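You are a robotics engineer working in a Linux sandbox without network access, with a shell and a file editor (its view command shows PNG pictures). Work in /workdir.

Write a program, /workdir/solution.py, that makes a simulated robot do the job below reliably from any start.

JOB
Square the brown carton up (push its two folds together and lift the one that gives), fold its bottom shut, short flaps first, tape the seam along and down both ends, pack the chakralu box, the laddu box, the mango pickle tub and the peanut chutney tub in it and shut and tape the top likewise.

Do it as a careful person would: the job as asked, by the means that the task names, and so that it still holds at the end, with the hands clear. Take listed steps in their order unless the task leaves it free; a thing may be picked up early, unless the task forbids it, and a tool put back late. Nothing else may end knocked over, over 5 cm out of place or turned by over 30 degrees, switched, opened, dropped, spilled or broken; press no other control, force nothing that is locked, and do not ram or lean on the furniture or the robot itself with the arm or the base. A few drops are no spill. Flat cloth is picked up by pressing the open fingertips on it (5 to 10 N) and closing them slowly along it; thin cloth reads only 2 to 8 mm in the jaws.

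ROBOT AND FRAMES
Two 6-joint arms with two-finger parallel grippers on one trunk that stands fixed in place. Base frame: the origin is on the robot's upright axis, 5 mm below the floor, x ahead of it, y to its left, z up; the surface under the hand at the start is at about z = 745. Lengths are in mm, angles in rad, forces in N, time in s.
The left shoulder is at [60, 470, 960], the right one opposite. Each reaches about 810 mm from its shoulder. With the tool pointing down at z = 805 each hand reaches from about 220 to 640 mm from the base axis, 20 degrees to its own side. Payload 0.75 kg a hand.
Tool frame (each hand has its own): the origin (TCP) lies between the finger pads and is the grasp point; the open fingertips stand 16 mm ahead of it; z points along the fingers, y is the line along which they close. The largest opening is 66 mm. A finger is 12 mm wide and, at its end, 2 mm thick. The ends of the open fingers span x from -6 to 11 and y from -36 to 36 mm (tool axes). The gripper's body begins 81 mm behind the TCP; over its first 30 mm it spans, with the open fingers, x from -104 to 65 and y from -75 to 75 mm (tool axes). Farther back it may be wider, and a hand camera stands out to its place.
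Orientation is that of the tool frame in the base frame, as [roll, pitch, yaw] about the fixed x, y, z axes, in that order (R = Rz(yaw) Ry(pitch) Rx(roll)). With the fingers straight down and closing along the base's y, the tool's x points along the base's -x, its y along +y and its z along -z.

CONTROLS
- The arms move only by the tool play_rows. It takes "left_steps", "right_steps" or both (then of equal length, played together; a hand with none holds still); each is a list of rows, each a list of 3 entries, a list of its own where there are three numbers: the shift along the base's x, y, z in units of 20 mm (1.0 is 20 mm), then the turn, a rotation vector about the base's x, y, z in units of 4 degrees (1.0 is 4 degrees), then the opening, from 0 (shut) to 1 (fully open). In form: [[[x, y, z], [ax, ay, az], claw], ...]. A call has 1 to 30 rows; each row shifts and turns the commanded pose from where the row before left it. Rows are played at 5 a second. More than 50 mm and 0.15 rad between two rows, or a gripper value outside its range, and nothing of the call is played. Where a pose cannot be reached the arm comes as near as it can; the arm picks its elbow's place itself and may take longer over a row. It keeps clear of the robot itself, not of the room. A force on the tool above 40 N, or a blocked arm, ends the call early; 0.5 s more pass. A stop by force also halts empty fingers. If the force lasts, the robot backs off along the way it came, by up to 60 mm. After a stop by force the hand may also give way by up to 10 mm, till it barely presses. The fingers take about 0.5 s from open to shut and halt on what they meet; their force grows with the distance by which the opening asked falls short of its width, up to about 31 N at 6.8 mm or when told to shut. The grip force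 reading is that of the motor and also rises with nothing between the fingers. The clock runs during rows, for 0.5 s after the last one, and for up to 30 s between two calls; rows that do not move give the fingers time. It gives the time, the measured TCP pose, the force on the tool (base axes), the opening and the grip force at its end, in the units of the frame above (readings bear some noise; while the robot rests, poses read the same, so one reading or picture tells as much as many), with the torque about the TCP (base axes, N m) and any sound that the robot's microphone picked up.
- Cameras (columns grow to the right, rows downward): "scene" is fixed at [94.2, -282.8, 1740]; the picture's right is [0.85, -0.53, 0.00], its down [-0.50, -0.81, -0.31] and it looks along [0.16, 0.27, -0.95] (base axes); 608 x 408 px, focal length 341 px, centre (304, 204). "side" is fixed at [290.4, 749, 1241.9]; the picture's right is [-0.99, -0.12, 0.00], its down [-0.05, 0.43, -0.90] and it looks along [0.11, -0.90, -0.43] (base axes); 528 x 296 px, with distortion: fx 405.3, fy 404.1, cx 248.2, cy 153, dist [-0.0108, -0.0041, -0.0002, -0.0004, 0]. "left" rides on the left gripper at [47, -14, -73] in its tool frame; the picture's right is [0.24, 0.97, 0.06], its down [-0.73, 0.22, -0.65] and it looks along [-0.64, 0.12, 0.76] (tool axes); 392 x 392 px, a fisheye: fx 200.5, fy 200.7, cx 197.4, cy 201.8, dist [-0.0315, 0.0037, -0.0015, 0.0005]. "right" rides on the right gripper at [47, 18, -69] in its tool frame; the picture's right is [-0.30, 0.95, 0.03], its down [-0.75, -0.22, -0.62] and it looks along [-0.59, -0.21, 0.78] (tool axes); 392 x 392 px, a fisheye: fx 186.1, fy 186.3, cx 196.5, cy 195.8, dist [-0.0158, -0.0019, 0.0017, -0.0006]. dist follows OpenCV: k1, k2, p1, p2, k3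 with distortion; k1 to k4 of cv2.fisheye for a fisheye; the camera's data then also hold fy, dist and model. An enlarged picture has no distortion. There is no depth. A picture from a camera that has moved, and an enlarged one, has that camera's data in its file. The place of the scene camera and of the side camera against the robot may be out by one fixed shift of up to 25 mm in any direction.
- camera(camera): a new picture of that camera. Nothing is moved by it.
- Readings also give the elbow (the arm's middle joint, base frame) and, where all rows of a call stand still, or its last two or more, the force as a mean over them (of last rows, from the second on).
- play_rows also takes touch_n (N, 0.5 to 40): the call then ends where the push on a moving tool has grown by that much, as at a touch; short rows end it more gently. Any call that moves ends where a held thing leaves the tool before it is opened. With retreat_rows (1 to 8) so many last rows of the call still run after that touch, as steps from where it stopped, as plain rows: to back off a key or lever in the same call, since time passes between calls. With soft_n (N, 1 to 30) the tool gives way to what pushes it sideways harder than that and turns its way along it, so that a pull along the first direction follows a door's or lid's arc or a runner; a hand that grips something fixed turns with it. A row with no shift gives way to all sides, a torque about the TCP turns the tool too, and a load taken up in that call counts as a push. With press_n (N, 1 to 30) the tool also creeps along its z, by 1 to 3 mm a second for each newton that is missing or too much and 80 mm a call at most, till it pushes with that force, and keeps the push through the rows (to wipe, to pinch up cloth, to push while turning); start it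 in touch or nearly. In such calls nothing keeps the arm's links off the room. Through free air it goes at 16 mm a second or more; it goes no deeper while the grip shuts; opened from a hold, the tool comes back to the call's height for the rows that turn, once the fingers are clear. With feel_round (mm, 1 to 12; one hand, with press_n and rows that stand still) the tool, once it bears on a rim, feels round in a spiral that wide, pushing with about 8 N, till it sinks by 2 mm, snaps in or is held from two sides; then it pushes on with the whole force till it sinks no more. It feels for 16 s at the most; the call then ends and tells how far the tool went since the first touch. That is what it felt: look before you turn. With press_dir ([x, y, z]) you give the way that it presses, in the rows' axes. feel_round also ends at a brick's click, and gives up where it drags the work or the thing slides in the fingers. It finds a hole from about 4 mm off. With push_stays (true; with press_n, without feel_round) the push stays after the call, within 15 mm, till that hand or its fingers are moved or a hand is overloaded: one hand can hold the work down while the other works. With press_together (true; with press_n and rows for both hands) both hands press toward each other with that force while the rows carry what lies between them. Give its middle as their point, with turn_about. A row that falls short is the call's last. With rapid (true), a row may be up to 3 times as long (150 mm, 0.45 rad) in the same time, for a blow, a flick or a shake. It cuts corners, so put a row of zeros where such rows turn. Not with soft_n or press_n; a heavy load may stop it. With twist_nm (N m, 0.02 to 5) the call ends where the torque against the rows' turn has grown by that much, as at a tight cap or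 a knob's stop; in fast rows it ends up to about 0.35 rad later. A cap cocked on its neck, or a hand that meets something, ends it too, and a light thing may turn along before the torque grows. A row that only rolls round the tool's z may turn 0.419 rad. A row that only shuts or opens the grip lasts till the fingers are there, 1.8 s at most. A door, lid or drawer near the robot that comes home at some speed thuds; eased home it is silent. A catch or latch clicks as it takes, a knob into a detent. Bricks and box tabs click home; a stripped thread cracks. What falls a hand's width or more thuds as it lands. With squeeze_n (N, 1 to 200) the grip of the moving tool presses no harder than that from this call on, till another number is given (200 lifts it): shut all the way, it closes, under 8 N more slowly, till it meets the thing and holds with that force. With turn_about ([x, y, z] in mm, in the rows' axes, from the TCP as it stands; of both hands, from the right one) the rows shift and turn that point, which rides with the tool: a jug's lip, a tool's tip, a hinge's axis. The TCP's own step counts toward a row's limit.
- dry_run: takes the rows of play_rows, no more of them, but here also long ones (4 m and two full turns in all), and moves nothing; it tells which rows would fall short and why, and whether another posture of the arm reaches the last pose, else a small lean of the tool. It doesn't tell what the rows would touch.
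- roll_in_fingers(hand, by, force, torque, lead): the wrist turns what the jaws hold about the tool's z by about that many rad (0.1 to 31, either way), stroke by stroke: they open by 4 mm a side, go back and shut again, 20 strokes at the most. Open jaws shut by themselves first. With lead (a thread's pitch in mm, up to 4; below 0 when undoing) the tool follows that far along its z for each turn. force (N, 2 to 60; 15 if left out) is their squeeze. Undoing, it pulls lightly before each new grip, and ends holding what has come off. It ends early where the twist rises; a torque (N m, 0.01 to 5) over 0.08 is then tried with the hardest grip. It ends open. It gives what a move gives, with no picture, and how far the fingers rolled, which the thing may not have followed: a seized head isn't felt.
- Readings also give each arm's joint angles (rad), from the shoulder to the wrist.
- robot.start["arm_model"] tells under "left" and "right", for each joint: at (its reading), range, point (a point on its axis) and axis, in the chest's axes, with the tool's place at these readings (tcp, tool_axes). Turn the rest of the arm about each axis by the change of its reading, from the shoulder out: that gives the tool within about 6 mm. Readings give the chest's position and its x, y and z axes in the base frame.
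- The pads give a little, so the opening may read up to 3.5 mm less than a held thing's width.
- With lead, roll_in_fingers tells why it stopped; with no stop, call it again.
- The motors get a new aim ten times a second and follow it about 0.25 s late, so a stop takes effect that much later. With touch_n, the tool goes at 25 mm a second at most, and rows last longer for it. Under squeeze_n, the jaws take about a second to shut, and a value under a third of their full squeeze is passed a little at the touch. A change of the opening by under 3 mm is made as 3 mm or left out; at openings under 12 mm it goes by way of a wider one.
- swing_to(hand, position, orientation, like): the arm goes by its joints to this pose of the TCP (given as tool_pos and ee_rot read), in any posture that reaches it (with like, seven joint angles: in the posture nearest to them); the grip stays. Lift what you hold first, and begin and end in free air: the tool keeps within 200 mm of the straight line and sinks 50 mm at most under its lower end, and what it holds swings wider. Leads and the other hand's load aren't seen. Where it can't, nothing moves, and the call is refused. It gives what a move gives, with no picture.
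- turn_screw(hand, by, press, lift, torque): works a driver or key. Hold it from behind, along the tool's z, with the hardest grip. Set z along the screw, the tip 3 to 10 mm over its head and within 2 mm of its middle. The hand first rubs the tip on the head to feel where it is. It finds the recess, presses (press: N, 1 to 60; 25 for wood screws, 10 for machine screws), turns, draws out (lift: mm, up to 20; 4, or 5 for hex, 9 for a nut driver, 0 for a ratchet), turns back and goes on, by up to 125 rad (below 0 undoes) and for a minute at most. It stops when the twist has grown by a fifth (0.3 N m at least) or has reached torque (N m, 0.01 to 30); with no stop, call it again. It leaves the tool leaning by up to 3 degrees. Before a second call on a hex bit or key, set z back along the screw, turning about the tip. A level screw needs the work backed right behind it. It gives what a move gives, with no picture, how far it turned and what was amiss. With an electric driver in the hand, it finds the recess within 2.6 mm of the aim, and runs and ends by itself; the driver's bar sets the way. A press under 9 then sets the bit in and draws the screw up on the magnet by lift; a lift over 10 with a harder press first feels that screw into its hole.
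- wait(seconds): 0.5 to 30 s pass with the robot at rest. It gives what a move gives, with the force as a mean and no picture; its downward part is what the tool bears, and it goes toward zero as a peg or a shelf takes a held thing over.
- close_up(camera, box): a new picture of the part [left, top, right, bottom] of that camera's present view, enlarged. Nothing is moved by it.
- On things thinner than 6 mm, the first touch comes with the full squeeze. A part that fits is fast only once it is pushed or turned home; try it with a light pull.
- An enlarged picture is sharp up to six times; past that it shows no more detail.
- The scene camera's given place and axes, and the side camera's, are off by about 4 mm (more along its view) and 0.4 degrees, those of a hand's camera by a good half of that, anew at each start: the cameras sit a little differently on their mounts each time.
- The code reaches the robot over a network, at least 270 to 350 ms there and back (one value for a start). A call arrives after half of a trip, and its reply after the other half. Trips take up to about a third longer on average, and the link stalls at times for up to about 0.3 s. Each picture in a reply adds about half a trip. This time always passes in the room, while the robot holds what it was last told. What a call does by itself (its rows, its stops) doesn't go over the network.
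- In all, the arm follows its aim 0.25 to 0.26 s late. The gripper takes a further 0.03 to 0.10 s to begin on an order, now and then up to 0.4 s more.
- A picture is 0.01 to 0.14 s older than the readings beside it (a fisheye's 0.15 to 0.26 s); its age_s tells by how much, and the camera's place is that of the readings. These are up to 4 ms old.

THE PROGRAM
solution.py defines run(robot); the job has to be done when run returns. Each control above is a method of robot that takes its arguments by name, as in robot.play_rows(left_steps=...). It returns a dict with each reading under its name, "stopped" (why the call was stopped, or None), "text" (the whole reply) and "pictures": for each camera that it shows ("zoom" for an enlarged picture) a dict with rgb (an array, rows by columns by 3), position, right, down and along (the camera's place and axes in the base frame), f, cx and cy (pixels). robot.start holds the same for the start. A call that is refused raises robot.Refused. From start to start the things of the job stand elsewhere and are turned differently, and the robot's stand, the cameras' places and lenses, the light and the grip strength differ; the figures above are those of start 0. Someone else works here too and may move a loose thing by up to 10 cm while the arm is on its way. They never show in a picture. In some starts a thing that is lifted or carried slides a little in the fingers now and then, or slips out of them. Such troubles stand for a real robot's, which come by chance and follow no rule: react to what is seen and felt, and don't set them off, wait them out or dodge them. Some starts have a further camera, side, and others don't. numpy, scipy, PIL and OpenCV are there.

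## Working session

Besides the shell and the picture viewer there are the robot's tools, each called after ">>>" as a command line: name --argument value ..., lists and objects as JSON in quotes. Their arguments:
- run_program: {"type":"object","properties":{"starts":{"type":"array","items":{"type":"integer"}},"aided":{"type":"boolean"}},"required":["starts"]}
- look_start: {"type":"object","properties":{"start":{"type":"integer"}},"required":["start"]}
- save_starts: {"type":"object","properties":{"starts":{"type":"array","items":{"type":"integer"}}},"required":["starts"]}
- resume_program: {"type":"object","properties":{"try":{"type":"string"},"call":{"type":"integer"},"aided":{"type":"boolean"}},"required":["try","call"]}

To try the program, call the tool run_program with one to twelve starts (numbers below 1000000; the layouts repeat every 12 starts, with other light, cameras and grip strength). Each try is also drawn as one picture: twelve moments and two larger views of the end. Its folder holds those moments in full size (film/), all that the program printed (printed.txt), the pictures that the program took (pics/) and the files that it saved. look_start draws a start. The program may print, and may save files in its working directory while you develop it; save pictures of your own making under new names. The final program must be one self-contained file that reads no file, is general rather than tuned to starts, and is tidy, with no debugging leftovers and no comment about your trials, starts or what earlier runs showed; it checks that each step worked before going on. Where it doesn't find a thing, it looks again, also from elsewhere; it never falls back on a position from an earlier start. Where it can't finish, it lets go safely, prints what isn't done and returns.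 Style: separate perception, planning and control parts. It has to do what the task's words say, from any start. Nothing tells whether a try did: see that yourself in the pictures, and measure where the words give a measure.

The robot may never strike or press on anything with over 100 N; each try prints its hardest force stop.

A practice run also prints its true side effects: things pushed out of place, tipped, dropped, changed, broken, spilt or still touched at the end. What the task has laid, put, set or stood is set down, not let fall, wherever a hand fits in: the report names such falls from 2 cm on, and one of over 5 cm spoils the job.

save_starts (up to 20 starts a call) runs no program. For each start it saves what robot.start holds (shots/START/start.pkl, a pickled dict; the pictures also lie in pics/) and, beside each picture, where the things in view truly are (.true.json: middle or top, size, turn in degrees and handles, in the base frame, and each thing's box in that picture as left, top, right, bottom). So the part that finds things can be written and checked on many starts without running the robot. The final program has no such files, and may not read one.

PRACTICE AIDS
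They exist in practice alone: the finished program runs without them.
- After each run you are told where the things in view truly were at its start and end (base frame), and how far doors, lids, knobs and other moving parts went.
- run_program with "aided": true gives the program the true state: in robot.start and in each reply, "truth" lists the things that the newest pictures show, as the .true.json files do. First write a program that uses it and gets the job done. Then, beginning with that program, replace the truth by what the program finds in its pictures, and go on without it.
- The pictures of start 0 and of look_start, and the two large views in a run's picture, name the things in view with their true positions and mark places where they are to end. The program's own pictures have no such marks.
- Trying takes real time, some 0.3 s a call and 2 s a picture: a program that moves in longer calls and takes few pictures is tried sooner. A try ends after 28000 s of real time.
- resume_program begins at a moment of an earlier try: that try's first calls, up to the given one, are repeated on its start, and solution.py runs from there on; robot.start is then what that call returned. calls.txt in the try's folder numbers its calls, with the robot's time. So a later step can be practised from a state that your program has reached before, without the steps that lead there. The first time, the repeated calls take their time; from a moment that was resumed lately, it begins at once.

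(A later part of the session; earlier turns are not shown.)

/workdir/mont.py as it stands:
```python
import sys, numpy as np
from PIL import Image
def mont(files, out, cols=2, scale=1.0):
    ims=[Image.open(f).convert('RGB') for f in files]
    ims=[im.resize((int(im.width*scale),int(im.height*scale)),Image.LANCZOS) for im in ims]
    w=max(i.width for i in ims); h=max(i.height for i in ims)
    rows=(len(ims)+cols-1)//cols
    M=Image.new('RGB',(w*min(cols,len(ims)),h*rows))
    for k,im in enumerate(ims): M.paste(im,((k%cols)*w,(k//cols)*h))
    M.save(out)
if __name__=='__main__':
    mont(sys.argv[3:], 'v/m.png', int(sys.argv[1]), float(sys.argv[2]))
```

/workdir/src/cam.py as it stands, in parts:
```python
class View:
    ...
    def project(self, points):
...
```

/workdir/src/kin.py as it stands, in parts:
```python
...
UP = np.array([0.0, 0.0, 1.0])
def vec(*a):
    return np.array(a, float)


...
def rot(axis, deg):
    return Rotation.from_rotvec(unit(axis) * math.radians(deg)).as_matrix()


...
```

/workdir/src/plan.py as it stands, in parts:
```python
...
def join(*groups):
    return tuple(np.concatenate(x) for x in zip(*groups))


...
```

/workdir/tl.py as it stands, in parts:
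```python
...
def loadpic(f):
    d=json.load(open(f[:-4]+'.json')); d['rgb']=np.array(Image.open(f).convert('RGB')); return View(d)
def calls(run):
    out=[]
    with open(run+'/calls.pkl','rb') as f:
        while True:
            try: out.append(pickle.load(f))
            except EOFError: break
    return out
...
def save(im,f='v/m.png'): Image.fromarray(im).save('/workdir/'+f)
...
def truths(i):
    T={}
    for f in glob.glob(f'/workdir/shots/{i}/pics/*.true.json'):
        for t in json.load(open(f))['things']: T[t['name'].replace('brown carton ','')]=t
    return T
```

>>> run_program --starts '[0,1,2,3,4,5,6,7,8,9,10,11]' --aided true

```text
start 0: the program ran to its end; ended at 263 s after 129 calls; force stops 0; side effects: none; picture: runs/073_start0/film.png
truly, at the start (base frame, mm): brown carton middle [362.0, -12.0, 747.0], turned -93.0 degrees; chakralu box middle [543.0, 200.0, 763.0], turned 178.0 degrees; brown carton inside top [317.0, -10.0, 824.0], turned -93.0 degrees; laddu box middle [318.0, 220.0, 762.0], turned -150.0 degrees; mango pickle tub middle [238.0, -368.0, 765.0], turned -81.0 degrees; peanut chutney tub middle [361.0, -332.0, 765.0], turned -88.0 degrees; brown carton left wall middle [363.0, 23.0, 753.0], turned to 2.0 degrees (shut 90.0, open 0.0); brown carton left bottom flap middle [279.0, 27.0, 753.0], turned to 0.0 degrees (shut 90.0, open 0.0); brown carton left top flap middle [448.0, 19.0, 753.0], turned to 0.0 degrees (shut 90.0, open 0.0); brown carton front bottom flap middle [273.0, -8.0, 747.0], turned to 0.0 degrees (shut 90.0, open 0.0); brown carton back top flap middle [443.0, -166.0, 756.0], turned to 0.0 degrees (shut 90.0, open 0.0); brown carton front top flap middle [451.0, -16.0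, 747.0], turned to 0.0 degrees (shut 90.0, open 0.0); brown carton back wall middle [355.0, -162.0, 756.0], turned to 178.0 degrees (shut 90.0, open 0.0); red tape gun middle [429.0, -516.0, 774.0], turned -39.0 degrees; brown carton right bottom flap middle [268.0, -193.0, 749.0], turned to -0.0 degrees (shut 90.0, open 0.0); brown carton back bottom flap middle [266.0, -157.0, 756.0], turned to 0.0 degrees (shut 90.0, open 0.0)
truly, at the end (base frame, mm): brown carton middle [362.0, -12.0, 747.0], turned -93.0 degrees; chakralu box middle [543.0, 200.0, 763.0], turned 178.0 degrees; brown carton inside top [317.0, -10.0, 824.0], turned -93.0 degrees; laddu box middle [318.0, 220.0, 762.0], turned -150.0 degrees; mango pickle tub middle [238.0, -368.0, 765.0], turned -81.0 degrees; peanut chutney tub middle [361.0, -332.0, 765.0], turned -88.0 degrees; red tape gun middle [429.0, -516.0, 774.0], turned -39.0 degrees; brown carton right bottom flap middle [268.0, -193.0, 749.0], turned to -0.0 degrees (shut 90.0, open 0.0)
truly, parts that move: brown carton left wall turns from 90 (shut) to 0 (open) degrees: 2 at the start, 2 to 2 on the way, 2 at the end; brown carton left bottom flap turns from 90 (shut) to 0 (open) degrees: 0 at the start, 0 to 0 on the way, 0 at the end; brown carton left top flap turns from 90 (shut) to 0 (open) degrees: 0 at the start, 0 to 0 on the way, 0 at the end; brown carton front bottom flap turns from 90 (shut) to 0 (open) degrees: 0 at the start, 0 to 0 on the way, 0 at the end; brown carton back top flap turns from 90 (shut) to 0 (open) degrees: 0 at the start, 0 to 0 on the way, 0 at the end; brown carton front top flap turns from 90 (shut) to 0 (open) degrees: 0 at the start, 0 to 0 on the way, 0 at the end; brown carton back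 wall turns from 90 (shut) to 0 (open) degrees: 178 at the start, 178 to 178 on the way, 178 at the end; brown carton right bottom flap turns from 90 (shut) to 0 (open) degrees: -0 at the start, -0 to -0 on the way, -0 at the end

start 1: the program crashed; ended at 125 s after 63 calls; force stops 0; side effects: none; picture: runs/073_start1/film.png
truly, at the start (base frame, mm): brown carton middle [414.0, 67.0, 738.0], turned -104.0 degrees; chakralu box middle [590.0, 280.0, 756.0], turned -1.0 degrees; brown carton inside top [370.0, 77.0, 815.0], turned -104.0 degrees; laddu box middle [387.0, 285.0, 755.0], turned 2.0 degrees; mango pickle tub middle [445.0, -371.0, 756.0], turned -57.0 degrees; peanut chutney tub middle [375.0, -293.0, 756.0], turned -87.0 degrees; brown carton back wall middle [379.0, -79.0, 747.0], turned to 178.0 degrees (shut 90.0, open 0.0); brown carton back bottom flap middle [292.0, -58.0, 747.0], turned to 0.0 degrees (shut 90.0, open 0.0); brown carton back top flap middle [465.0, -100.0, 747.0], turned to 0.0 degrees (shut 90.0, open 0.0); brown carton left bottom flap middle [339.0, 121.0, 744.0], turned to 0.0 degrees (shut 90.0, open 0.0); brown carton front bottom flap middle [327.0, 87.0, 738.0], turned to 0.0 degrees (shut 90.0, open 0.0); brown carton left wall middle [422.0, 101.0, 744.0], turned to 2.0 degrees (shut 90.0, open 0.0); brown carton front top flap middle [500.0, 46.0, 738.0], turned to 0.0 degrees (shut 90.0, open 0.0); brown carton left top flap middle [505.0, 81.0, 744.0], turned to 0.0 degrees (shut 90.0, open 0.0)
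truly, at the end (base frame, mm): brown carton middle [414.0, 67.0, 738.0], turned -104.0 degrees; chakralu box middle [590.0, 280.0, 756.0], turned -1.0 degrees; brown carton inside top [370.0, 77.0, 815.0], turned -104.0 degrees; laddu box middle [387.0, 285.0, 755.0], turned 2.0 degrees; mango pickle tub middle [445.0, -371.0, 756.0], turned -57.0 degrees; peanut chutney tub middle [375.0, -293.0, 756.0], turned -87.0 degrees; brown carton left bottom flap middle [339.0, 121.0, 744.0], turned to 0.0 degrees (shut 90.0, open 0.0); brown carton left wall middle [422.0, 101.0, 744.0], turned to 2.0 degrees (shut 90.0, open 0.0); brown carton front bottom flap middle [327.0, 87.0, 738.0], turned to 0.0 degrees (shut 90.0, open 0.0); brown carton left top flap middle [505.0, 81.0, 744.0], turned to 0.0 degrees (shut 90.0, open 0.0); brown carton front top flap middle [500.0, 46.0, 738.0], turned to 0.0 degrees (shut 90.0, open 0.0); brown carton back bottom flap middle [292.0, -58.0, 747.0], turned to 0.0 degrees (shut 90.0, open 0.0); brown carton back wall middle [379.0, -79.0, 747.0], turned to 178.0 degrees (shut 90.0, open 0.0); brown carton back top flap middle [465.0, -100.0, 747.0], turned to 0.0 degrees (shut 90.0, open 0.0); brown carton right bottom flap middle [288.0, -93.0, 740.0], turned to -0.0 degrees (shut 90.0, open 0.0); brown carton right wall middle [370.0, -114.0, 740.0], turned to 2.0 degrees (shut 90.0, open 0.0)
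truly, parts that move: brown carton back wall turns from 90 (shut) to 0 (open) degrees: 178 at the start, 178 to 178 on the way, 178 at the end; brown carton back bottom flap turns from 90 (shut) to 0 (open) degrees: 0 at the start, 0 to 0 on the way, 0 at the end; brown carton back top flap turns from 90 (shut) to 0 (open) degrees: 0 at the start, 0 to 0 on the way, 0 at the end; brown carton left bottom flap turns from 90 (shut) to 0 (open) degrees: 0 at the start, 0 to 0 on the way, 0 at the end; brown carton front bottom flap turns from 90 (shut) to 0 (open) degrees: 0 at the start, 0 to 0 on the way, 0 at the end; brown carton left wall turns from 90 (shut) to 0 (open) degrees: 2 at the start, 2 to 2 on the way, 2 at the end; brown carton front top flap turns from 90 (shut) to 0 (open) degrees: 0 at the start, 0 to 0 on the way, 0 at the end; brown carton left top flap turns from 90 (shut) to 0 (open) degrees: 0 at the start, 0 to 0 on the way, 0 at the end
Traceback (most recent call last):
  File "solution.py", line 1164, in run
    t = robot.T[n]; p = np.array(t['centre']); A = rot(UP, t['yaw'])
        ~~~~~~~^^^
KeyError: 'red tape gun'

start 2: the program ran to its end; ended at 249 s after 127 calls; force stops 0; side effects: none; picture: runs/073_start2/film.png
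truly, at the start (base frame, mm): brown carton middle [437.0, 61.0, 743.0], turned -82.0 degrees; chakralu box middle [386.0, 256.0, 759.0], turned -31.0 degrees; brown carton inside top [393.0, 54.0, 819.0], turned -82.0 degrees; laddu box middle [482.0, 213.0, 758.0], turned 0.0 degrees; mango pickle tub middle [313.0, -324.0, 760.0], turned -91.0 degrees; peanut chutney tub middle [239.0, -401.0, 760.0], turned -112.0 degrees; brown carton left bottom flap middle [348.0, 83.0, 749.0], turned to 0.0 degrees (shut 90.0, open 0.0); brown carton front bottom flap middle [349.0, 48.0, 743.0], turned to 0.0 degrees (shut 90.0, open 0.0); brown carton left wall middle [432.0, 95.0, 749.0], turned to 2.0 degrees (shut 90.0, open 0.0); brown carton back bottom flap middle [371.0, -101.0, 752.0], turned to 0.0 degrees (shut 90.0, open 0.0); brown carton back wall middle [459.0, -88.0, 752.0], turned to 178.0 degrees (shut 90.0, open 0.0); brown carton left top flap middle [516.0, 108.0, 749.0], turned to 0.0 degrees (shut 90.0, open 0.0); brown carton front top flap middle [525.0, 73.0, 743.0], turned to 0.0 degrees (shut 90.0, open 0.0); brown carton back top flap middle [547.0, -75.0, 752.0], turned to 0.0 degrees (shut 90.0, open 0.0); red tape gun middle [419.0, -451.0, 770.0], turned 74.0 degrees
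truly, at the end (base frame, mm): brown carton middle [437.0, 61.0, 743.0], turned -82.0 degrees; chakralu box middle [386.0, 256.0, 759.0], turned -31.0 degrees; brown carton inside top [393.0, 54.0, 819.0], turned -82.0 degrees; laddu box middle [482.0, 213.0, 758.0], turned 0.0 degrees; mango pickle tub middle [313.0, -324.0, 760.0], turned -91.0 degrees; peanut chutney tub middle [239.0, -401.0, 760.0], turned -112.0 degrees; red tape gun middle [419.0, -451.0, 770.0], turned 74.0 degrees
truly, parts that move: brown carton left bottom flap turns from 90 (shut) to 0 (open) degrees: 0 at the start, 0 to 0 on the way, 0 at the end; brown carton front bottom flap turns from 90 (shut) to 0 (open) degrees: 0 at the start, 0 to 0 on the way, 0 at the end; brown carton left wall turns from 90 (shut) to 0 (open) degrees: 2 at the start, 2 to 2 on the way, 2 at the end; brown carton back bottom flap turns from 90 (shut) to 0 (open) degrees: 0 at the start, 0 to 0 on the way, 0 at the end; brown carton back wall turns from 90 (shut) to 0 (open) degrees: 178 at the start, 178 to 178 on the way, 178 at the end; brown carton left top flap turns from 90 (shut) to 0 (open) degrees: 0 at the start, 0 to 0 on the way, 0 at the end; brown carton front top flap turns from 90 (shut) to 0 (open) degrees: 0 at the start, 0 to 0 on the way, 0 at the end; brown carton back top flap turns from 90 (shut) to 0 (open) degrees: 0 at the start, 0 to 0 on the way, 0 at the end

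start 3: the program ran to its end; ended at 267 s after 135 calls; force stops 0; side effects: none; picture: runs/073_start3/film.png
truly, at the start (base frame, mm): brown carton middle [403.0, -88.0, 738.0], turned -111.0 degrees; chakralu box middle [324.0, 263.0, 754.0], turned -19.0 degrees; brown carton inside top [361.0, -72.0, 815.0], turned -111.0 degrees; laddu box middle [302.0, -395.0, 753.0], turned -170.0 degrees; mango pickle tub middle [227.0, -347.0, 755.0], turned -100.0 degrees; peanut chutney tub middle [530.0, 184.0, 755.0], turned -77.0 degrees; brown carton left bottom flap middle [336.0, -25.0, 744.0], turned to 0.0 degrees (shut 90.0, open 0.0); brown carton front bottom flap middle [320.0, -56.0, 738.0], turned to 0.0 degrees (shut 90.0, open 0.0); brown carton left wall middle [415.0, -55.0, 744.0], turned to 2.0 degrees (shut 90.0, open 0.0); brown carton left top flap middle [495.0, -86.0, 744.0], turned to 0.0 degrees (shut 90.0, open 0.0); brown carton back top flap middle [432.0, -260.0, 747.0], turned to 0.0 degrees (shut 90.0, open 0.0); brown carton back wall middle [349.0, -228.0, 747.0], turned to 178.0 degrees (shut 90.0, open 0.0); brown carton front top flap middle [486.0, -120.0, 738.0], turned to 0.0 degrees (shut 90.0, open 0.0); red tape gun middle [537.0, -444.0, 765.0], turned 44.0 degrees; brown carton back bottom flap middle [266.0, -196.0, 747.0], turned to 0.0 degrees (shut 90.0, open 0.0); brown carton right bottom flap middle [257.0, -231.0, 741.0], turned to -0.0 degrees (shut 90.0, open 0.0)
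truly, at the end (base frame, mm): brown carton middle [403.0, -88.0, 738.0], turned -111.0 degrees; chakralu box middle [324.0, 263.0, 754.0], turned -19.0 degrees; brown carton inside top [361.0, -72.0, 815.0], turned -111.0 degrees; laddu box middle [302.0, -395.0, 753.0], turned -170.0 degrees; mango pickle tub middle [227.0, -347.0, 755.0], turned -100.0 degrees; peanut chutney tub middle [530.0, 184.0, 755.0], turned -77.0 degrees; brown carton right wall middle [336.0, -261.0, 741.0], turned to 2.0 degrees (shut 90.0, open 0.0); brown carton right bottom flap middle [257.0, -231.0, 741.0], turned to -0.0 degrees (shut 90.0, open 0.0); brown carton right top flap middle [416.0, -291.0, 741.0], turned to -0.0 degrees (shut 90.0, open 0.0); brown carton back wall middle [349.0, -228.0, 747.0], turned to 178.0 degrees (shut 90.0, open 0.0); brown carton back bottom flap middle [266.0, -196.0, 747.0], turned to 0.0 degrees (shut 90.0, open 0.0); brown carton back top flap middle [432.0, -260.0, 747.0], turned to 0.0 degrees (shut 90.0, open 0.0)
truly, parts that move: brown carton left bottom flap turns from 90 (shut) to 0 (open) degrees: 0 at the start, 0 to 0 on the way, 0 at the end; brown carton front bottom flap turns from 90 (shut) to 0 (open) degrees: 0 at the start, 0 to 0 on the way, 0 at the end; brown carton left wall turns from 90 (shut) to 0 (open) degrees: 2 at the start, 2 to 2 on the way, 2 at the end; brown carton left top flap turns from 90 (shut) to 0 (open) degrees: 0 at the start, 0 to 0 on the way, 0 at the end; brown carton back top flap turns from 90 (shut) to 0 (open) degrees: 0 at the start, 0 to 0 on the way, 0 at the end; brown carton back wall turns from 90 (shut) to 0 (open) degrees: 178 at the start, 178 to 178 on the way, 178 at the end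; brown carton front top flap turns from 90 (shut) to 0 (open) degrees: 0 at the start, 0 to 0 on the way, 0 at the end; brown carton back bottom flap turns from 90 (shut) to 0 (open) degrees: 0 at the start, 0 to 0 on the way, 0 at the end

start 4: the program ran to its end; ended at 250 s after 126 calls; force stops 0; side effects: none; picture: runs/073_start4/film.png
truly, at the start (base frame, mm): brown carton middle [389.0, 53.0, 740.0], turned -73.0 degrees; chakralu box middle [255.0, 243.0, 757.0], turned 15.0 degrees; brown carton inside top [346.0, 40.0, 817.0], turned -73.0 degrees; laddu box middle [404.0, 298.0, 756.0], turned -2.0 degrees; mango pickle tub middle [225.0, -286.0, 758.0], turned -56.0 degrees; peanut chutney tub middle [243.0, -365.0, 758.0], turned -86.0 degrees; brown carton left wall middle [379.0, 87.0, 747.0], turned to 2.0 degrees (shut 90.0, open 0.0); brown carton left top flap middle [460.0, 112.0, 747.0], turned to 0.0 degrees (shut 90.0, open 0.0); brown carton back bottom flap middle [348.0, -116.0, 749.0], turned to 0.0 degrees (shut 90.0, open 0.0); brown carton left bottom flap middle [297.0, 62.0, 747.0], turned to 0.0 degrees (shut 90.0, open 0.0); brown carton back wall middle [433.0, -90.0, 749.0], turned to 178.0 degrees (shut 90.0, open 0.0); brown carton front top flap middle [474.0, 79.0, 740.0], turned to 0.0 degrees (shut 90.0, open 0.0); brown carton front bottom flap middle [304.0, 27.0, 740.0], turned to 0.0 degrees (shut 90.0, open 0.0); brown carton back top flap middle [518.0, -64.0, 749.0], turned to 0.0 degrees (shut 90.0, open 0.0); brown carton right top flap middle [524.0, -99.0, 743.0], turned to -0.0 degrees (shut 90.0, open 0.0); carton leaflet middle [726.0, 27.0, 871.0], turned -88.0 degrees
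truly, at the end (base frame, mm): brown carton middle [389.0, 53.0, 740.0], turned -73.0 degrees; chakralu box middle [255.0, 243.0, 757.0], turned 15.0 degrees; brown carton inside top [346.0, 40.0, 817.0], turned -73.0 degrees; laddu box middle [404.0, 298.0, 756.0], turned -2.0 degrees; mango pickle tub middle [225.0, -286.0, 758.0], turned -56.0 degrees; peanut chutney tub middle [243.0, -365.0, 758.0], turned -86.0 degrees
truly, parts that move: brown carton left wall turns from 90 (shut) to 0 (open) degrees: 2 at the start, 2 to 2 on the way, 2 at the end; brown carton left top flap turns from 90 (shut) to 0 (open) degrees: 0 at the start, 0 to 0 on the way, 0 at the end; brown carton back bottom flap turns from 90 (shut) to 0 (open) degrees: 0 at the start, 0 to 0 on the way, 0 at the end; brown carton left bottom flap turns from 90 (shut) to 0 (open) degrees: 0 at the start, 0 to 0 on the way, 0 at the end; brown carton back wall turns from 90 (shut) to 0 (open) degrees: 178 at the start, 178 to 178 on the way, 178 at the end; brown carton front top flap turns from 90 (shut) to 0 (open) degrees: 0 at the start, 0 to 0 on the way, 0 at the end; brown carton front bottom flap turns from 90 (shut) to 0 (open) degrees: 0 at the start, 0 to 0 on the way, 0 at the end; brown carton back top flap turns from 90 (shut) to 0 (open) degrees: 0 at the start, 0 to 0 on the way, 0 at the end

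start 5: the program crashed; ended at 118 s after 63 calls; force stops 0; side effects: none; picture: runs/073_start5/film.png
truly, at the start (base frame, mm): chakralu box middle [428.0, 282.0, 758.0], turned -16.0 degrees; brown carton inside top [422.0, 76.0, 817.0], turned -80.0 degrees; laddu box middle [561.0, 305.0, 757.0], turned 19.0 degrees; mango pickle tub middle [372.0, -268.0, 757.0], turned -38.0 degrees; peanut chutney tub middle [465.0, -295.0, 757.0], turned -96.0 degrees; brown carton back bottom flap middle [404.0, -79.0, 749.0], turned to 0.0 degrees (shut 90.0, open 0.0); brown carton right bottom flap middle [413.0, -113.0, 742.0], turned to -0.0 degrees (shut 90.0, open 0.0); brown carton back wall middle [491.0, -65.0, 749.0], turned to 178.0 degrees (shut 90.0, open 0.0); brown carton right wall middle [497.0, -100.0, 742.0], turned to 2.0 degrees (shut 90.0, open 0.0); brown carton front bottom flap middle [379.0, 68.0, 740.0], turned to 0.0 degrees (shut 90.0, open 0.0); brown carton left bottom flap middle [377.0, 104.0, 746.0], turned to 0.0 degrees (shut 90.0, open 0.0); brown carton back top flap middle [579.0, -50.0, 749.0], turned to 0.0 degrees (shut 90.0, open 0.0); brown carton left wall middle [461.0, 118.0, 746.0], turned to 2.0 degrees (shut 90.0, open 0.0); brown carton front top flap middle [554.0, 98.0, 740.0], turned to 0.0 degrees (shut 90.0, open 0.0); brown carton left top flap middle [544.0, 132.0, 746.0], turned to 0.0 degrees (shut 90.0, open 0.0)
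truly, at the end (base frame, mm): chakralu box middle [428.0, 282.0, 758.0], turned -16.0 degrees; brown carton inside top [422.0, 76.0, 817.0], turned -80.0 degrees; laddu box middle [561.0, 305.0, 757.0], turned 19.0 degrees; mango pickle tub middle [372.0, -268.0, 757.0], turned -38.0 degrees; peanut chutney tub middle [465.0, -295.0, 757.0], turned -96.0 degrees; brown carton left top flap middle [544.0, 132.0, 746.0], turned to 0.0 degrees (shut 90.0, open 0.0); brown carton front top flap middle [554.0, 98.0, 740.0], turned to 0.0 degrees (shut 90.0, open 0.0); brown carton left wall middle [461.0, 118.0, 746.0], turned to 2.0 degrees (shut 90.0, open 0.0); brown carton left bottom flap middle [377.0, 104.0, 746.0], turned to 0.0 degrees (shut 90.0, open 0.0); brown carton front bottom flap middle [379.0, 68.0, 740.0], turned to 0.0 degrees (shut 90.0, open 0.0); carton leaflet middle [787.0, 36.0, 871.0], turned -79.0 degrees; brown carton back top flap middle [579.0, -50.0, 749.0], turned to 0.0 degrees (shut 90.0, open 0.0); brown carton back wall middle [491.0, -65.0, 749.0], turned to 178.0 degrees (shut 90.0, open 0.0); brown carton right top flap middle [581.0, -85.0, 742.0], turned to -0.0 degrees (shut 90.0, open 0.0); brown carton right wall middle [497.0, -100.0, 742.0], turned to 2.0 degrees (shut 90.0, open 0.0); brown carton back bottom flap middle [404.0, -79.0, 749.0], turned to 0.0 degrees (shut 90.0, open 0.0)
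truly, parts that move: brown carton back bottom flap turns from 90 (shut) to 0 (open) degrees: 0 at the start, 0 to 0 on the way, 0 at the end; brown carton right bottom flap turns from 90 (shut) to 0 (open) degrees: -0 at the start, -0 to -0 on the way, -0 at the end; brown carton back wall turns from 90 (shut) to 0 (open) degrees: 178 at the start, 178 to 178 on the way, 178 at the end; brown carton right wall turns from 90 (shut) to 0 (open) degrees: 2 at the start, 2 to 2 on the way, 2 at the end; brown carton front bottom flap turns from 90 (shut) to 0 (open) degrees: 0 at the start, 0 to 0 on the way, 0 at the end; brown carton left bottom flap turns from 90 (shut) to 0 (open) degrees: 0 at the start, 0 to 0 on the way, 0 at the end; brown carton back top flap turns from 90 (shut) to 0 (open) degrees: 0 at the start, 0 to 0 on the way, 0 at the end; brown carton left wall turns from 90 (shut) to 0 (open) degrees: 2 at the start, 2 to 2 on the way, 2 at the end
Traceback (most recent call last):
  File "solution.py", line 1164, in run
    t = robot.T[n]; p = np.array(t['centre']); A = rot(UP, t['yaw'])
        ~~~~~~~^^^
KeyError: 'red tape gun'

start 6: the program ran to its end; ended at 271 s after 130 calls; force stops 0; side effects: none; picture: runs/073_start6/film.png
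truly, at the start (base frame, mm): brown carton middle [452.0, 68.0, 746.0], turned -113.0 degrees; chakralu box middle [493.0, 277.0, 765.0], turned -174.0 degrees; brown carton inside top [411.0, 85.0, 823.0], turned -113.0 degrees; laddu box middle [307.0, 266.0, 763.0], turned -167.0 degrees; mango pickle tub middle [349.0, -254.0, 764.0], turned -78.0 degrees; peanut chutney tub middle [306.0, -375.0, 764.0], turned -58.0 degrees; brown carton right bottom flap middle [302.0, -69.0, 749.0], turned to -0.0 degrees (shut 90.0, open 0.0); brown carton back wall middle [394.0, -70.0, 755.0], turned to 178.0 degrees (shut 90.0, open 0.0); brown carton left bottom flap middle [388.0, 133.0, 752.0], turned to 0.0 degrees (shut 90.0, open 0.0); brown carton back bottom flap middle [312.0, -36.0, 755.0], turned to 0.0 degrees (shut 90.0, open 0.0); brown carton front bottom flap middle [371.0, 102.0, 746.0], turned to 0.0 degrees (shut 90.0, open 0.0); brown carton back top flap middle [476.0, -105.0, 755.0], turned to 0.0 degrees (shut 90.0, open 0.0); brown carton left wall middle [466.0, 100.0, 752.0], turned to 2.0 degrees (shut 90.0, open 0.0); brown carton left top flap middle [544.0, 67.0, 752.0], turned to 0.0 degrees (shut 90.0, open 0.0); brown carton front top flap middle [534.0, 33.0, 746.0], turned to 0.0 degrees (shut 90.0, open 0.0); red tape gun middle [550.0, -310.0, 773.0], turned 48.0 degrees
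truly, at the end (base frame, mm): brown carton middle [452.0, 68.0, 746.0], turned -113.0 degrees; chakralu box middle [493.0, 277.0, 765.0], turned -174.0 degrees; brown carton inside top [411.0, 85.0, 823.0], turned -113.0 degrees; laddu box middle [307.0, 266.0, 763.0], turned -167.0 degrees; mango pickle tub middle [349.0, -254.0, 764.0], turned -78.0 degrees; peanut chutney tub middle [306.0, -375.0, 764.0], turned -58.0 degrees
truly, parts that move: brown carton right bottom flap turns from 90 (shut) to 0 (open) degrees: -0 at the start, -0 to -0 on the way, -0 at the end; brown carton back wall turns from 90 (shut) to 0 (open) degrees: 178 at the start, 178 to 178 on the way, 178 at the end; brown carton left bottom flap turns from 90 (shut) to 0 (open) degrees: 0 at the start, 0 to 0 on the way, 0 at the end; brown carton back bottom flap turns from 90 (shut) to 0 (open) degrees: 0 at the start, 0 to 0 on the way, 0 at the end; brown carton front bottom flap turns from 90 (shut) to 0 (open) degrees: 0 at the start, 0 to 0 on the way, 0 at the end; brown carton back top flap turns from 90 (shut) to 0 (open) degrees: 0 at the start, 0 to 0 on the way, 0 at the end; brown carton left wall turns from 90 (shut) to 0 (open) degrees: 2 at the start, 2 to 2 on the way, 2 at the end; brown carton left top flap turns from 90 (shut) to 0 (open) degrees: 0 at the start, 0 to 0 on the way, 0 at the end

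start 7: the program ran to its end; ended at 271 s after 131 calls; force stops 0; side effects: none; picture: runs/073_start7/film.png
truly, at the start (base frame, mm): brown carton middle [339.0, 80.0, 740.0], turned -84.0 degrees; chakralu box middle [352.0, 273.0, 757.0], turned 14.0 degrees; brown carton inside top [295.0, 76.0, 817.0], turned -84.0 degrees; laddu box middle [308.0, -376.0, 756.0], turned 166.0 degrees; mango pickle tub middle [484.0, 275.0, 758.0], turned -62.0 degrees; peanut chutney tub middle [468.0, -323.0, 758.0], turned -86.0 degrees; brown carton left wall middle [336.0, 115.0, 747.0], turned to 2.0 degrees (shut 90.0, open 0.0); brown carton left bottom flap middle [251.0, 107.0, 747.0], turned to 0.0 degrees (shut 90.0, open 0.0); brown carton left top flap middle [420.0, 124.0, 747.0], turned to 0.0 degrees (shut 90.0, open 0.0); brown carton back bottom flap middle [266.0, -78.0, 749.0], turned to 0.0 degrees (shut 90.0, open 0.0); brown carton front bottom flap middle [251.0, 71.0, 740.0], turned to 0.0 degrees (shut 90.0, open 0.0); brown carton front top flap middle [428.0, 89.0, 740.0], turned to 0.0 degrees (shut 90.0, open 0.0); brown carton back wall middle [354.0, -69.0, 749.0], turned to 178.0 degrees (shut 90.0, open 0.0); brown carton back top flap middle [443.0, -60.0, 749.0], turned to 0.0 degrees (shut 90.0, open 0.0)
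truly, at the end (base frame, mm): brown carton middle [339.0, 80.0, 740.0], turned -84.0 degrees; chakralu box middle [352.0, 273.0, 757.0], turned 14.0 degrees; brown carton inside top [295.0, 76.0, 817.0], turned -84.0 degrees; laddu box middle [308.0, -376.0, 756.0], turned 166.0 degrees; mango pickle tub middle [484.0, 275.0, 758.0], turned -62.0 degrees; peanut chutney tub middle [468.0, -323.0, 758.0], turned -86.0 degrees; red tape gun middle [405.0, -450.0, 767.0], turned 35.0 degrees
truly, parts that move: brown carton left wall turns from 90 (shut) to 0 (open) degrees: 2 at the start, 2 to 2 on the way, 2 at the end; brown carton left bottom flap turns from 90 (shut) to 0 (open) degrees: 0 at the start, 0 to 0 on the way, 0 at the end; brown carton left top flap turns from 90 (shut) to 0 (open) degrees: 0 at the start, 0 to 0 on the way, 0 at the end; brown carton back bottom flap turns from 90 (shut) to 0 (open) degrees: 0 at the start, 0 to 0 on the way, 0 at the end; brown carton front bottom flap turns from 90 (shut) to 0 (open) degrees: 0 at the start, 0 to 0 on the way, 0 at the end; brown carton front top flap turns from 90 (shut) to 0 (open) degrees: 0 at the start, 0 to 0 on the way, 0 at the end; brown carton back wall turns from 90 (shut) to 0 (open) degrees: 178 at the start, 178 to 178 on the way, 178 at the end; brown carton back top flap turns from 90 (shut) to 0 (open) degrees: 0 at the start, 0 to 0 on the way, 0 at the end

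start 8: the program crashed; ended at 14 s after 8 calls; force stops 0; side effects: none; picture: runs/073_start8/film.png
truly, at the start (base frame, mm): chakralu box middle [411.0, 295.0, 750.0], turned -8.0 degrees; brown carton inside top [355.0, 38.0, 809.0], turned -87.0 degrees; laddu box middle [504.0, 370.0, 749.0], turned -25.0 degrees; mango pickle tub middle [329.0, -281.0, 750.0], turned -72.0 degrees; peanut chutney tub middle [447.0, -258.0, 750.0], turned -67.0 degrees; brown carton back bottom flap middle [317.0, -114.0, 742.0], turned to 0.0 degrees (shut 90.0, open 0.0); brown carton left wall middle [397.0, 75.0, 739.0], turned to 2.0 degrees (shut 90.0, open 0.0); brown carton left bottom flap middle [313.0, 71.0, 739.0], turned to 0.0 degrees (shut 90.0, open 0.0); brown carton back wall middle [406.0, -110.0, 742.0], turned to 178.0 degrees (shut 90.0, open 0.0); brown carton right wall middle [408.0, -145.0, 735.0], turned to 2.0 degrees (shut 90.0, open 0.0); brown carton left top flap middle [482.0, 79.0, 739.0], turned to 0.0 degrees (shut 90.0, open 0.0); brown carton front bottom flap middle [310.0, 36.0, 733.0], turned to 0.0 degrees (shut 90.0, open 0.0); brown carton back top flap middle [495.0, -105.0, 742.0], turned to 0.0 degrees (shut 90.0, open 0.0); brown carton front top flap middle [488.0, 44.0, 733.0], turned to 0.0 degrees (shut 90.0, open 0.0)
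truly, at the end (base frame, mm): chakralu box middle [411.0, 295.0, 750.0], turned -8.0 degrees; brown carton inside top [355.0, 38.0, 809.0], turned -87.0 degrees; laddu box middle [504.0, 370.0, 749.0], turned -25.0 degrees; mango pickle tub middle [329.0, -281.0, 750.0], turned -72.0 degrees; peanut chutney tub middle [447.0, -258.0, 750.0], turned -67.0 degrees
truly, parts that move: brown carton back bottom flap turns from 90 (shut) to 0 (open) degrees: 0 at the start, 0 to 0 on the way, 0 at the end; brown carton left wall turns from 90 (shut) to 0 (open) degrees: 2 at the start, 2 to 2 on the way, 2 at the end; brown carton left bottom flap turns from 90 (shut) to 0 (open) degrees: 0 at the start, 0 to 0 on the way, 0 at the end; brown carton back wall turns from 90 (shut) to 0 (open) degrees: 178 at the start, 178 to 178 on the way, 178 at the end; brown carton right wall turns from 90 (shut) to 0 (open) degrees: 2 at the start, 2 to 2 on the way, 2 at the end; brown carton left top flap turns from 90 (shut) to 0 (open) degrees: 0 at the start, 0 to 0 on the way, 0 at the end; brown carton front bottom flap turns from 90 (shut) to 0 (open) degrees: 0 at the start, 0 to 0 on the way, 0 at the end; brown carton back top flap turns from 90 (shut) to 0 (open) degrees: 0 at the start, 0 to 0 on the way, 0 at the end
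Traceback (most recent call last):
  File "solution.py", line 1154, in run
    t = robot.T['brown carton']; c = np.array(t['centre']) + rot(UP, t['yaw']) @ vec(75, 0, 0)
        ~~~~~~~^^^^^^^^^^^^^^^^
KeyError: 'brown carton'

start 9: the program ran to its end; ended at 266 s after 137 calls; force stops 0; side effects: none; picture: runs/073_start9/film.png
truly, at the start (base frame, mm): brown carton middle [337.0, 58.0, 737.0], turned -89.0 degrees; chakralu box middle [312.0, 256.0, 755.0], turned 34.0 degrees; brown carton inside top [293.0, 57.0, 813.0], turned -89.0 degrees; laddu box middle [430.0, 250.0, 754.0], turned 27.0 degrees; mango pickle tub middle [353.0, -395.0, 754.0], turned -113.0 degrees; peanut chutney tub middle [242.0, -296.0, 754.0], turned -69.0 degrees; brown carton left top flap middle [421.0, 95.0, 743.0], turned to 0.0 degrees (shut 90.0, open 0.0); brown carton left wall middle [336.0, 93.0, 743.0], turned to 2.0 degrees (shut 90.0, open 0.0); brown carton back wall middle [341.0, -92.0, 746.0], turned to 178.0 degrees (shut 90.0, open 0.0); brown carton back top flap middle [430.0, -90.0, 746.0], turned to 0.0 degrees (shut 90.0, open 0.0); brown carton front top flap middle [426.0, 60.0, 737.0], turned to 0.0 degrees (shut 90.0, open 0.0); brown carton back bottom flap middle [252.0, -94.0, 746.0], turned to 0.0 degrees (shut 90.0, open 0.0); brown carton left bottom flap middle [252.0, 91.0, 743.0], turned to 0.0 degrees (shut 90.0, open 0.0); brown carton front bottom flap middle [248.0, 56.0, 737.0], turned to 0.0 degrees (shut 90.0, open 0.0); red tape gun middle [560.0, -366.0, 764.0], turned -45.0 degrees; carton leaflet middle [732.0, -4.0, 867.0], turned -89.0 degrees
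truly, at the end (base frame, mm): brown carton middle [337.0, 58.0, 737.0], turned -89.0 degrees; chakralu box middle [312.0, 256.0, 755.0], turned 34.0 degrees; brown carton inside top [293.0, 57.0, 813.0], turned -89.0 degrees; laddu box middle [430.0, 250.0, 754.0], turned 27.0 degrees; mango pickle tub middle [353.0, -395.0, 754.0], turned -113.0 degrees; peanut chutney tub middle [242.0, -296.0, 754.0], turned -69.0 degrees
truly, parts that move: brown carton left top flap turns from 90 (shut) to 0 (open) degrees: 0 at the start, 0 to 0 on the way, 0 at the end; brown carton left wall turns from 90 (shut) to 0 (open) degrees: 2 at the start, 2 to 2 on the way, 2 at the end; brown carton back wall turns from 90 (shut) to 0 (open) degrees: 178 at the start, 178 to 178 on the way, 178 at the end; brown carton back top flap turns from 90 (shut) to 0 (open) degrees: 0 at the start, 0 to 0 on the way, 0 at the end; brown carton front top flap turns from 90 (shut) to 0 (open) degrees: 0 at the start, 0 to 0 on the way, 0 at the end; brown carton back bottom flap turns from 90 (shut) to 0 (open) degrees: 0 at the start, 0 to 0 on the way, 0 at the end; brown carton left bottom flap turns from 90 (shut) to 0 (open) degrees: 0 at the start, 0 to 0 on the way, 0 at the end; brown carton front bottom flap turns from 90 (shut) to 0 (open) degrees: 0 at the start, 0 to 0 on the way, 0 at the end

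start 10: the program crashed; ended at 15 s after 8 calls; force stops 0; side effects: none; picture: runs/073_start10/film.png
truly, at the start (base frame, mm): chakralu box middle [413.0, 253.0, 756.0], turned 13.0 degrees; brown carton inside top [387.0, -11.0, 816.0], turned -82.0 degrees; laddu box middle [531.0, 275.0, 755.0], turned 45.0 degrees; mango pickle tub middle [351.0, -387.0, 757.0], turned -74.0 degrees; peanut chutney tub middle [430.0, -307.0, 757.0], turned -84.0 degrees; brown carton left bottom flap middle [342.0, 18.0, 746.0], turned to 0.0 degrees (shut 90.0, open 0.0); brown carton left wall middle [426.0, 31.0, 746.0], turned to 2.0 degrees (shut 90.0, open 0.0); brown carton front bottom flap middle [343.0, -17.0, 739.0], turned to 0.0 degrees (shut 90.0, open 0.0); brown carton back bottom flap middle [365.0, -165.0, 748.0], turned to 0.0 degrees (shut 90.0, open 0.0); brown carton left top flap middle [510.0, 43.0, 746.0], turned to 0.0 degrees (shut 90.0, open 0.0); brown carton right bottom flap middle [374.0, -200.0, 742.0], turned to -0.0 degrees (shut 90.0, open 0.0); brown carton front top flap middle [519.0, 9.0, 739.0], turned to 0.0 degrees (shut 90.0, open 0.0); brown carton back wall middle [453.0, -152.0, 748.0], turned to 178.0 degrees (shut 90.0, open 0.0); brown carton right wall middle [458.0, -187.0, 742.0], turned to 2.0 degrees (shut 90.0, open 0.0); brown carton back top flap middle [541.0, -139.0, 748.0], turned to 0.0 degrees (shut 90.0, open 0.0); brown carton right top flap middle [542.0, -175.0, 742.0], turned to -0.0 degrees (shut 90.0, open 0.0)
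truly, at the end (base frame, mm): chakralu box middle [413.0, 253.0, 756.0], turned 13.0 degrees; brown carton inside top [387.0, -11.0, 816.0], turned -82.0 degrees; laddu box middle [531.0, 275.0, 755.0], turned 45.0 degrees; mango pickle tub middle [351.0, -387.0, 757.0], turned -74.0 degrees; peanut chutney tub middle [430.0, -307.0, 757.0], turned -84.0 degrees
truly, parts that move: brown carton left bottom flap turns from 90 (shut) to 0 (open) degrees: 0 at the start, 0 to 0 on the way, 0 at the end; brown carton left wall turns from 90 (shut) to 0 (open) degrees: 2 at the start, 2 to 2 on the way, 2 at the end; brown carton front bottom flap turns from 90 (shut) to 0 (open) degrees: 0 at the start, 0 to 0 on the way, 0 at the end; brown carton back bottom flap turns from 90 (shut) to 0 (open) degrees: 0 at the start, 0 to 0 on the way, 0 at the end; brown carton left top flap turns from 90 (shut) to 0 (open) degrees: 0 at the start, 0 to 0 on the way, 0 at the end; brown carton right bottom flap turns from 90 (shut) to 0 (open) degrees: -0 at the start, -0 to -0 on the way, -0 at the end; brown carton front top flap turns from 90 (shut) to 0 (open) degrees: 0 at the start, 0 to 0 on the way, 0 at the end; brown carton back wall turns from 90 (shut) to 0 (open) degrees: 178 at the start, 178 to 178 on the way, 178 at the end
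Traceback (most recent call last):
  File "solution.py", line 1154, in run
    t = robot.T['brown carton']; c = np.array(t['centre']) + rot(UP, t['yaw']) @ vec(75, 0, 0)
        ~~~~~~~^^^^^^^^^^^^^^^^
KeyError: 'brown carton'

start 11: the program ran to its end; ended at 252 s after 130 calls; force stops 0; side effects: none; picture: runs/073_start11/film.png
truly, at the start (base frame, mm): brown carton middle [446.0, 51.0, 744.0], turned -79.0 degrees; chakralu box middle [569.0, 262.0, 762.0], turned -157.0 degrees; brown carton inside top [402.0, 43.0, 820.0], turned -79.0 degrees; laddu box middle [435.0, 315.0, 760.0], turned -155.0 degrees; mango pickle tub middle [531.0, -264.0, 761.0], turned -56.0 degrees; peanut chutney tub middle [350.0, -313.0, 761.0], turned -83.0 degrees; brown carton back bottom flap middle [386.0, -113.0, 753.0], turned to 0.0 degrees (shut 90.0, open 0.0); brown carton back wall middle [474.0, -96.0, 753.0], turned to 178.0 degrees (shut 90.0, open 0.0); brown carton left bottom flap middle [356.0, 70.0, 750.0], turned to 0.0 degrees (shut 90.0, open 0.0); brown carton front bottom flap middle [359.0, 35.0, 744.0], turned to 0.0 degrees (shut 90.0, open 0.0); brown carton left wall middle [440.0, 85.0, 750.0], turned to 2.0 degrees (shut 90.0, open 0.0); brown carton back top flap middle [561.0, -80.0, 753.0], turned to 0.0 degrees (shut 90.0, open 0.0); brown carton left top flap middle [523.0, 101.0, 750.0], turned to 0.0 degrees (shut 90.0, open 0.0); brown carton front top flap middle [533.0, 67.0, 744.0], turned to 0.0 degrees (shut 90.0, open 0.0); red tape gun middle [482.0, -432.0, 771.0], turned -3.0 degrees
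truly, at the end (base frame, mm): brown carton middle [446.0, 51.0, 744.0], turned -79.0 degrees; chakralu box middle [569.0, 262.0, 762.0], turned -157.0 degrees; brown carton inside top [402.0, 43.0, 820.0], turned -79.0 degrees; laddu box middle [435.0, 315.0, 760.0], turned -155.0 degrees; mango pickle tub middle [531.0, -264.0, 761.0], turned -56.0 degrees; peanut chutney tub middle [350.0, -313.0, 761.0], turned -83.0 degrees; red tape gun middle [482.0, -432.0, 771.0], turned -3.0 degrees
truly, parts that move: brown carton back bottom flap turns from 90 (shut) to 0 (open) degrees: 0 at the start, 0 to 0 on the way, 0 at the end; brown carton back wall turns from 90 (shut) to 0 (open) degrees: 178 at the start, 178 to 178 on the way, 178 at the end; brown carton left bottom flap turns from 90 (shut) to 0 (open) degrees: 0 at the start, 0 to 0 on the way, 0 at the end; brown carton front bottom flap turns from 90 (shut) to 0 (open) degrees: 0 at the start, 0 to 0 on the way, 0 at the end; brown carton left wall turns from 90 (shut) to 0 (open) degrees: 2 at the start, 2 to 2 on the way, 2 at the end; brown carton back top flap turns from 90 (shut) to 0 (open) degrees: 0 at the start, 0 to 0 on the way, 0 at the end; brown carton left top flap turns from 90 (shut) to 0 (open) degrees: 0 at the start, 0 to 0 on the way, 0 at the end; brown carton front top flap turns from 90 (shut) to 0 (open) degrees: 0 at the start, 0 to 0 on the way, 0 at the end
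```

```bash
cd /workdir; ls runs/073_start0/pics | grep png | tr '\n' ' '; python3 - <<'E'
import glob
from PIL import Image
M=Image.new('RGB',(1568,3*392))
for r,s in enumerate((0,4,7)):
    L=sorted(glob.glob(f'runs/073_start{s}/pics/*_left.png')); R=sorted(glob.glob(f'runs/073_start{s}/pics/*_right.png'))
    for k,f in enumerate([L[-1],R[-3],R[-2],R[-1]]): M.paste(Image.open(f),(392*k,392*r))
M.save('v/m.png')
E
```

```text
000_left.png 000_right.png 000_scene.png 000_side.png 004_scene.png 005_zoom.png 006_zoom.png 007_zoom.png 008_zoom.png 009_zoom.png 010_zoom.png 011_zoom.png 017_left.png 021_left.png 025_left.png 029_left.png 032_left.png 036_left.png 042_left.png 045_left.png 049_left.png 053_left.png 059_left.png 063_left.png 069_left.png 073_left.png 079_left.png 083_left.png 089_right.png 092_right.png 096_right.png 099_right.png 103_right.png 107_right.png 110_right.png 114_right.png 119_right.png 123_right.png 128_right.png 134_right.png 139_right.png 143_right.png 148_right.png 151_right.png 157_right.png 159_zoom.png 
```

View /workdir/v/m.png

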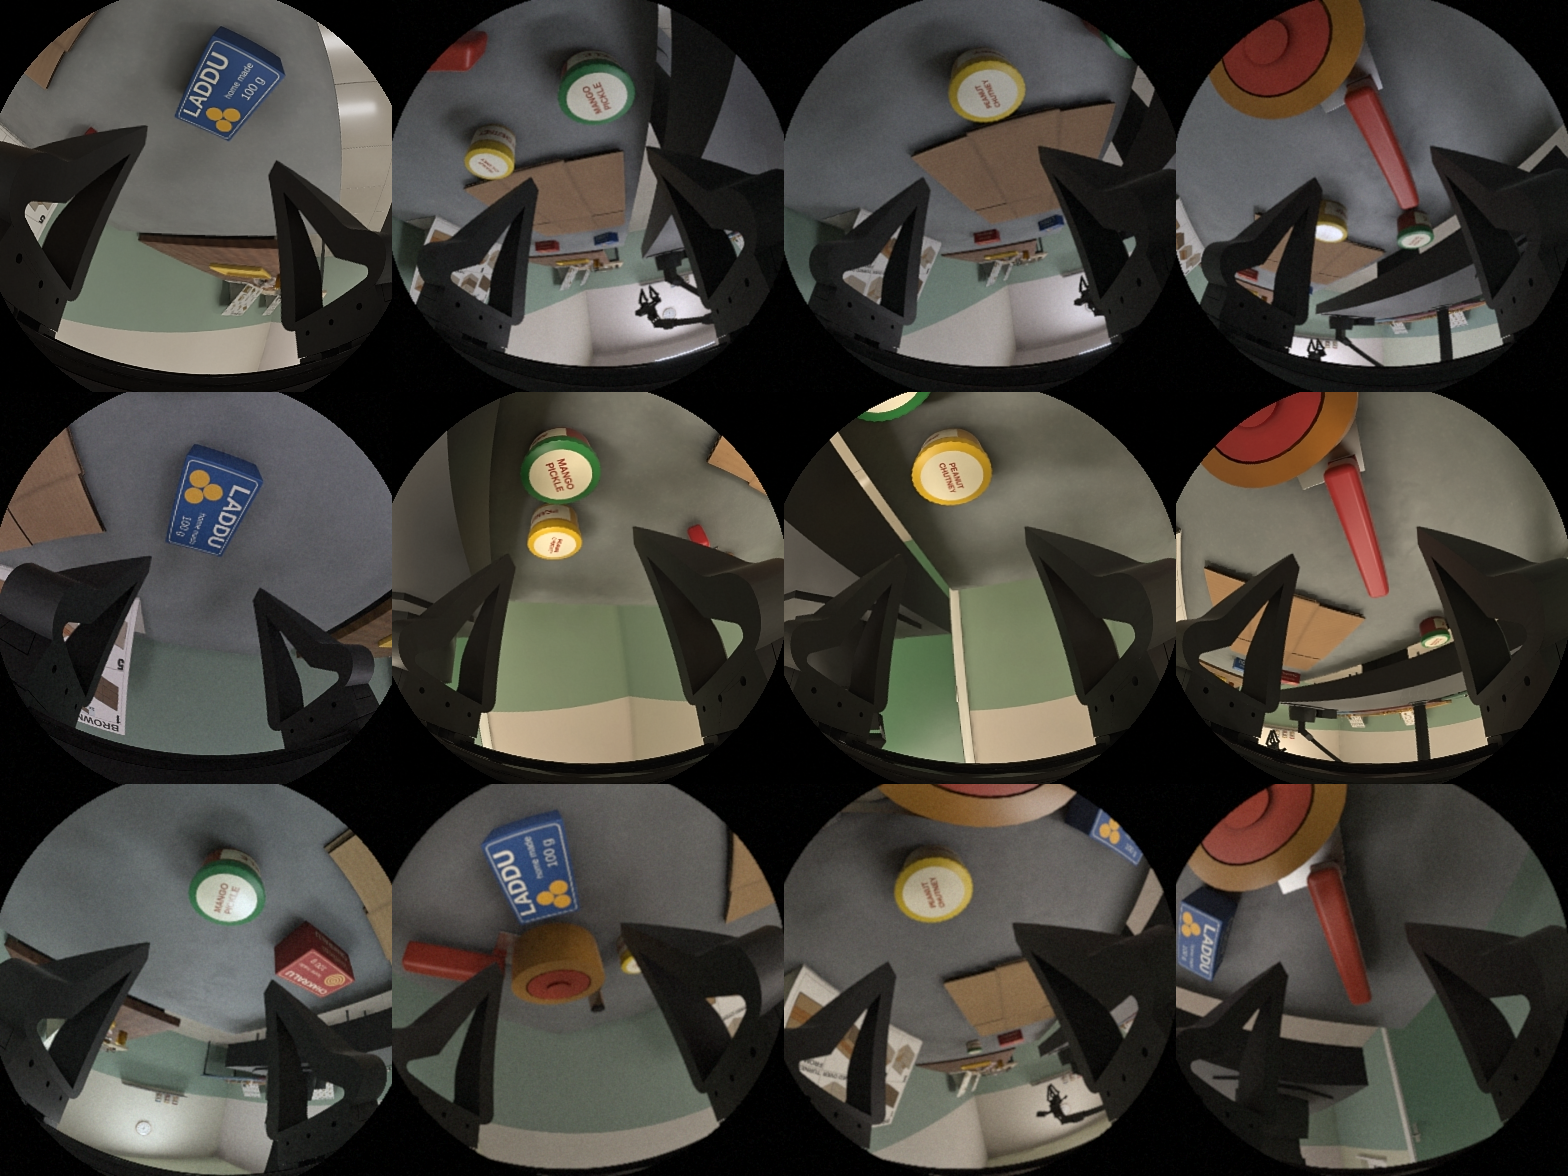

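```bash
cd /workdir && cat > /tmp/c.py <<'E'
from tl import *
import colorsys
def alltruth(i):
    T=truths(i)
    for c in calls(f'runs/073_start{i}'):
        for t in c[3].get('truth') or []: T[t['name'].replace('brown carton ','')]=t
    return T
for i in range(12):
    T=alltruth(i); fs=sorted(glob.glob(f'runs/073_start{i}/pics/*_scene.png')); v=loadpic(fs[1])
    def col(P):
        uv=v.project(np.array(P,float)).astype(int); ok=(uv>=0).all(1)&(uv[:,0]<608)&(uv[:,1]<408); uv=uv[ok]
        return v.rgb[uv[:,1],uv[:,0]].astype(float)
    g=np.array([(x,y,740) for x in range(330,620,20) for y in range(-500,450,20)]); c=col(g); tab=np.median(c,0)
    def hs(c):
        if not len(c): return '-'
        h,s,vv=colorsys.rgb_to_hsv(*(np.median(c,0)/tab)); return '%3d %.2f %.1f'%(h*360,s,vv)
    def ring(n,r,z,c=(0,0,0)):
        if n not in T: return []
        t=T[n]; A=rot(UP,t.get('yaw',0)); return col([np.array(t['centre'])+A@(vec(*c)+rot(UP,a)@vec(r,0,z)) for a in range(0,360,10)])
    n=c/tab; sat=1-n.min(1)/n.max(1)
    print(i,tab,'|',' | '.join(hs(x) for x in(ring('back wall',40,2),ring('chakralu box',20,19),ring('laddu box',20,18),ring('mango pickle tub',25,19),ring('peanut chutney tub',25,19),ring('peanut chutney tub',17,19),ring('red tape gun',46,25,(37,8.5,0)),ring('red tape gun',25,25,(37,8.5,0)))), [T[k]['centre']+[T[k]['yaw']] for k in T if 'leaf' in k or 'gun' in k])
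E
PYTHONPATH=. python3 /tmp/c.py;  python3 mont.py 3 0.9 $(for i in 0 1 4 6 8 10; do ls runs/073_start$i/pics/*_scene.png | sed -n 2p; done)
```

```text
Traceback (most recent call last):
  File "/tmp/c.py", line 1, in <module>
    from tl import *
  File "/workdir/tl.py", line 2, in <module>
    for _f in ('kin','cam'): exec(open(f'/workdir/src/{_f}.py').read())
                             ~~~~^^^^^^^^^^^^^^^^^^^^^^^^^^^^^^^^^^^^^^
  File "<string>", line 5, in <module>
ModuleNotFoundError: No module named 'cv2'
```

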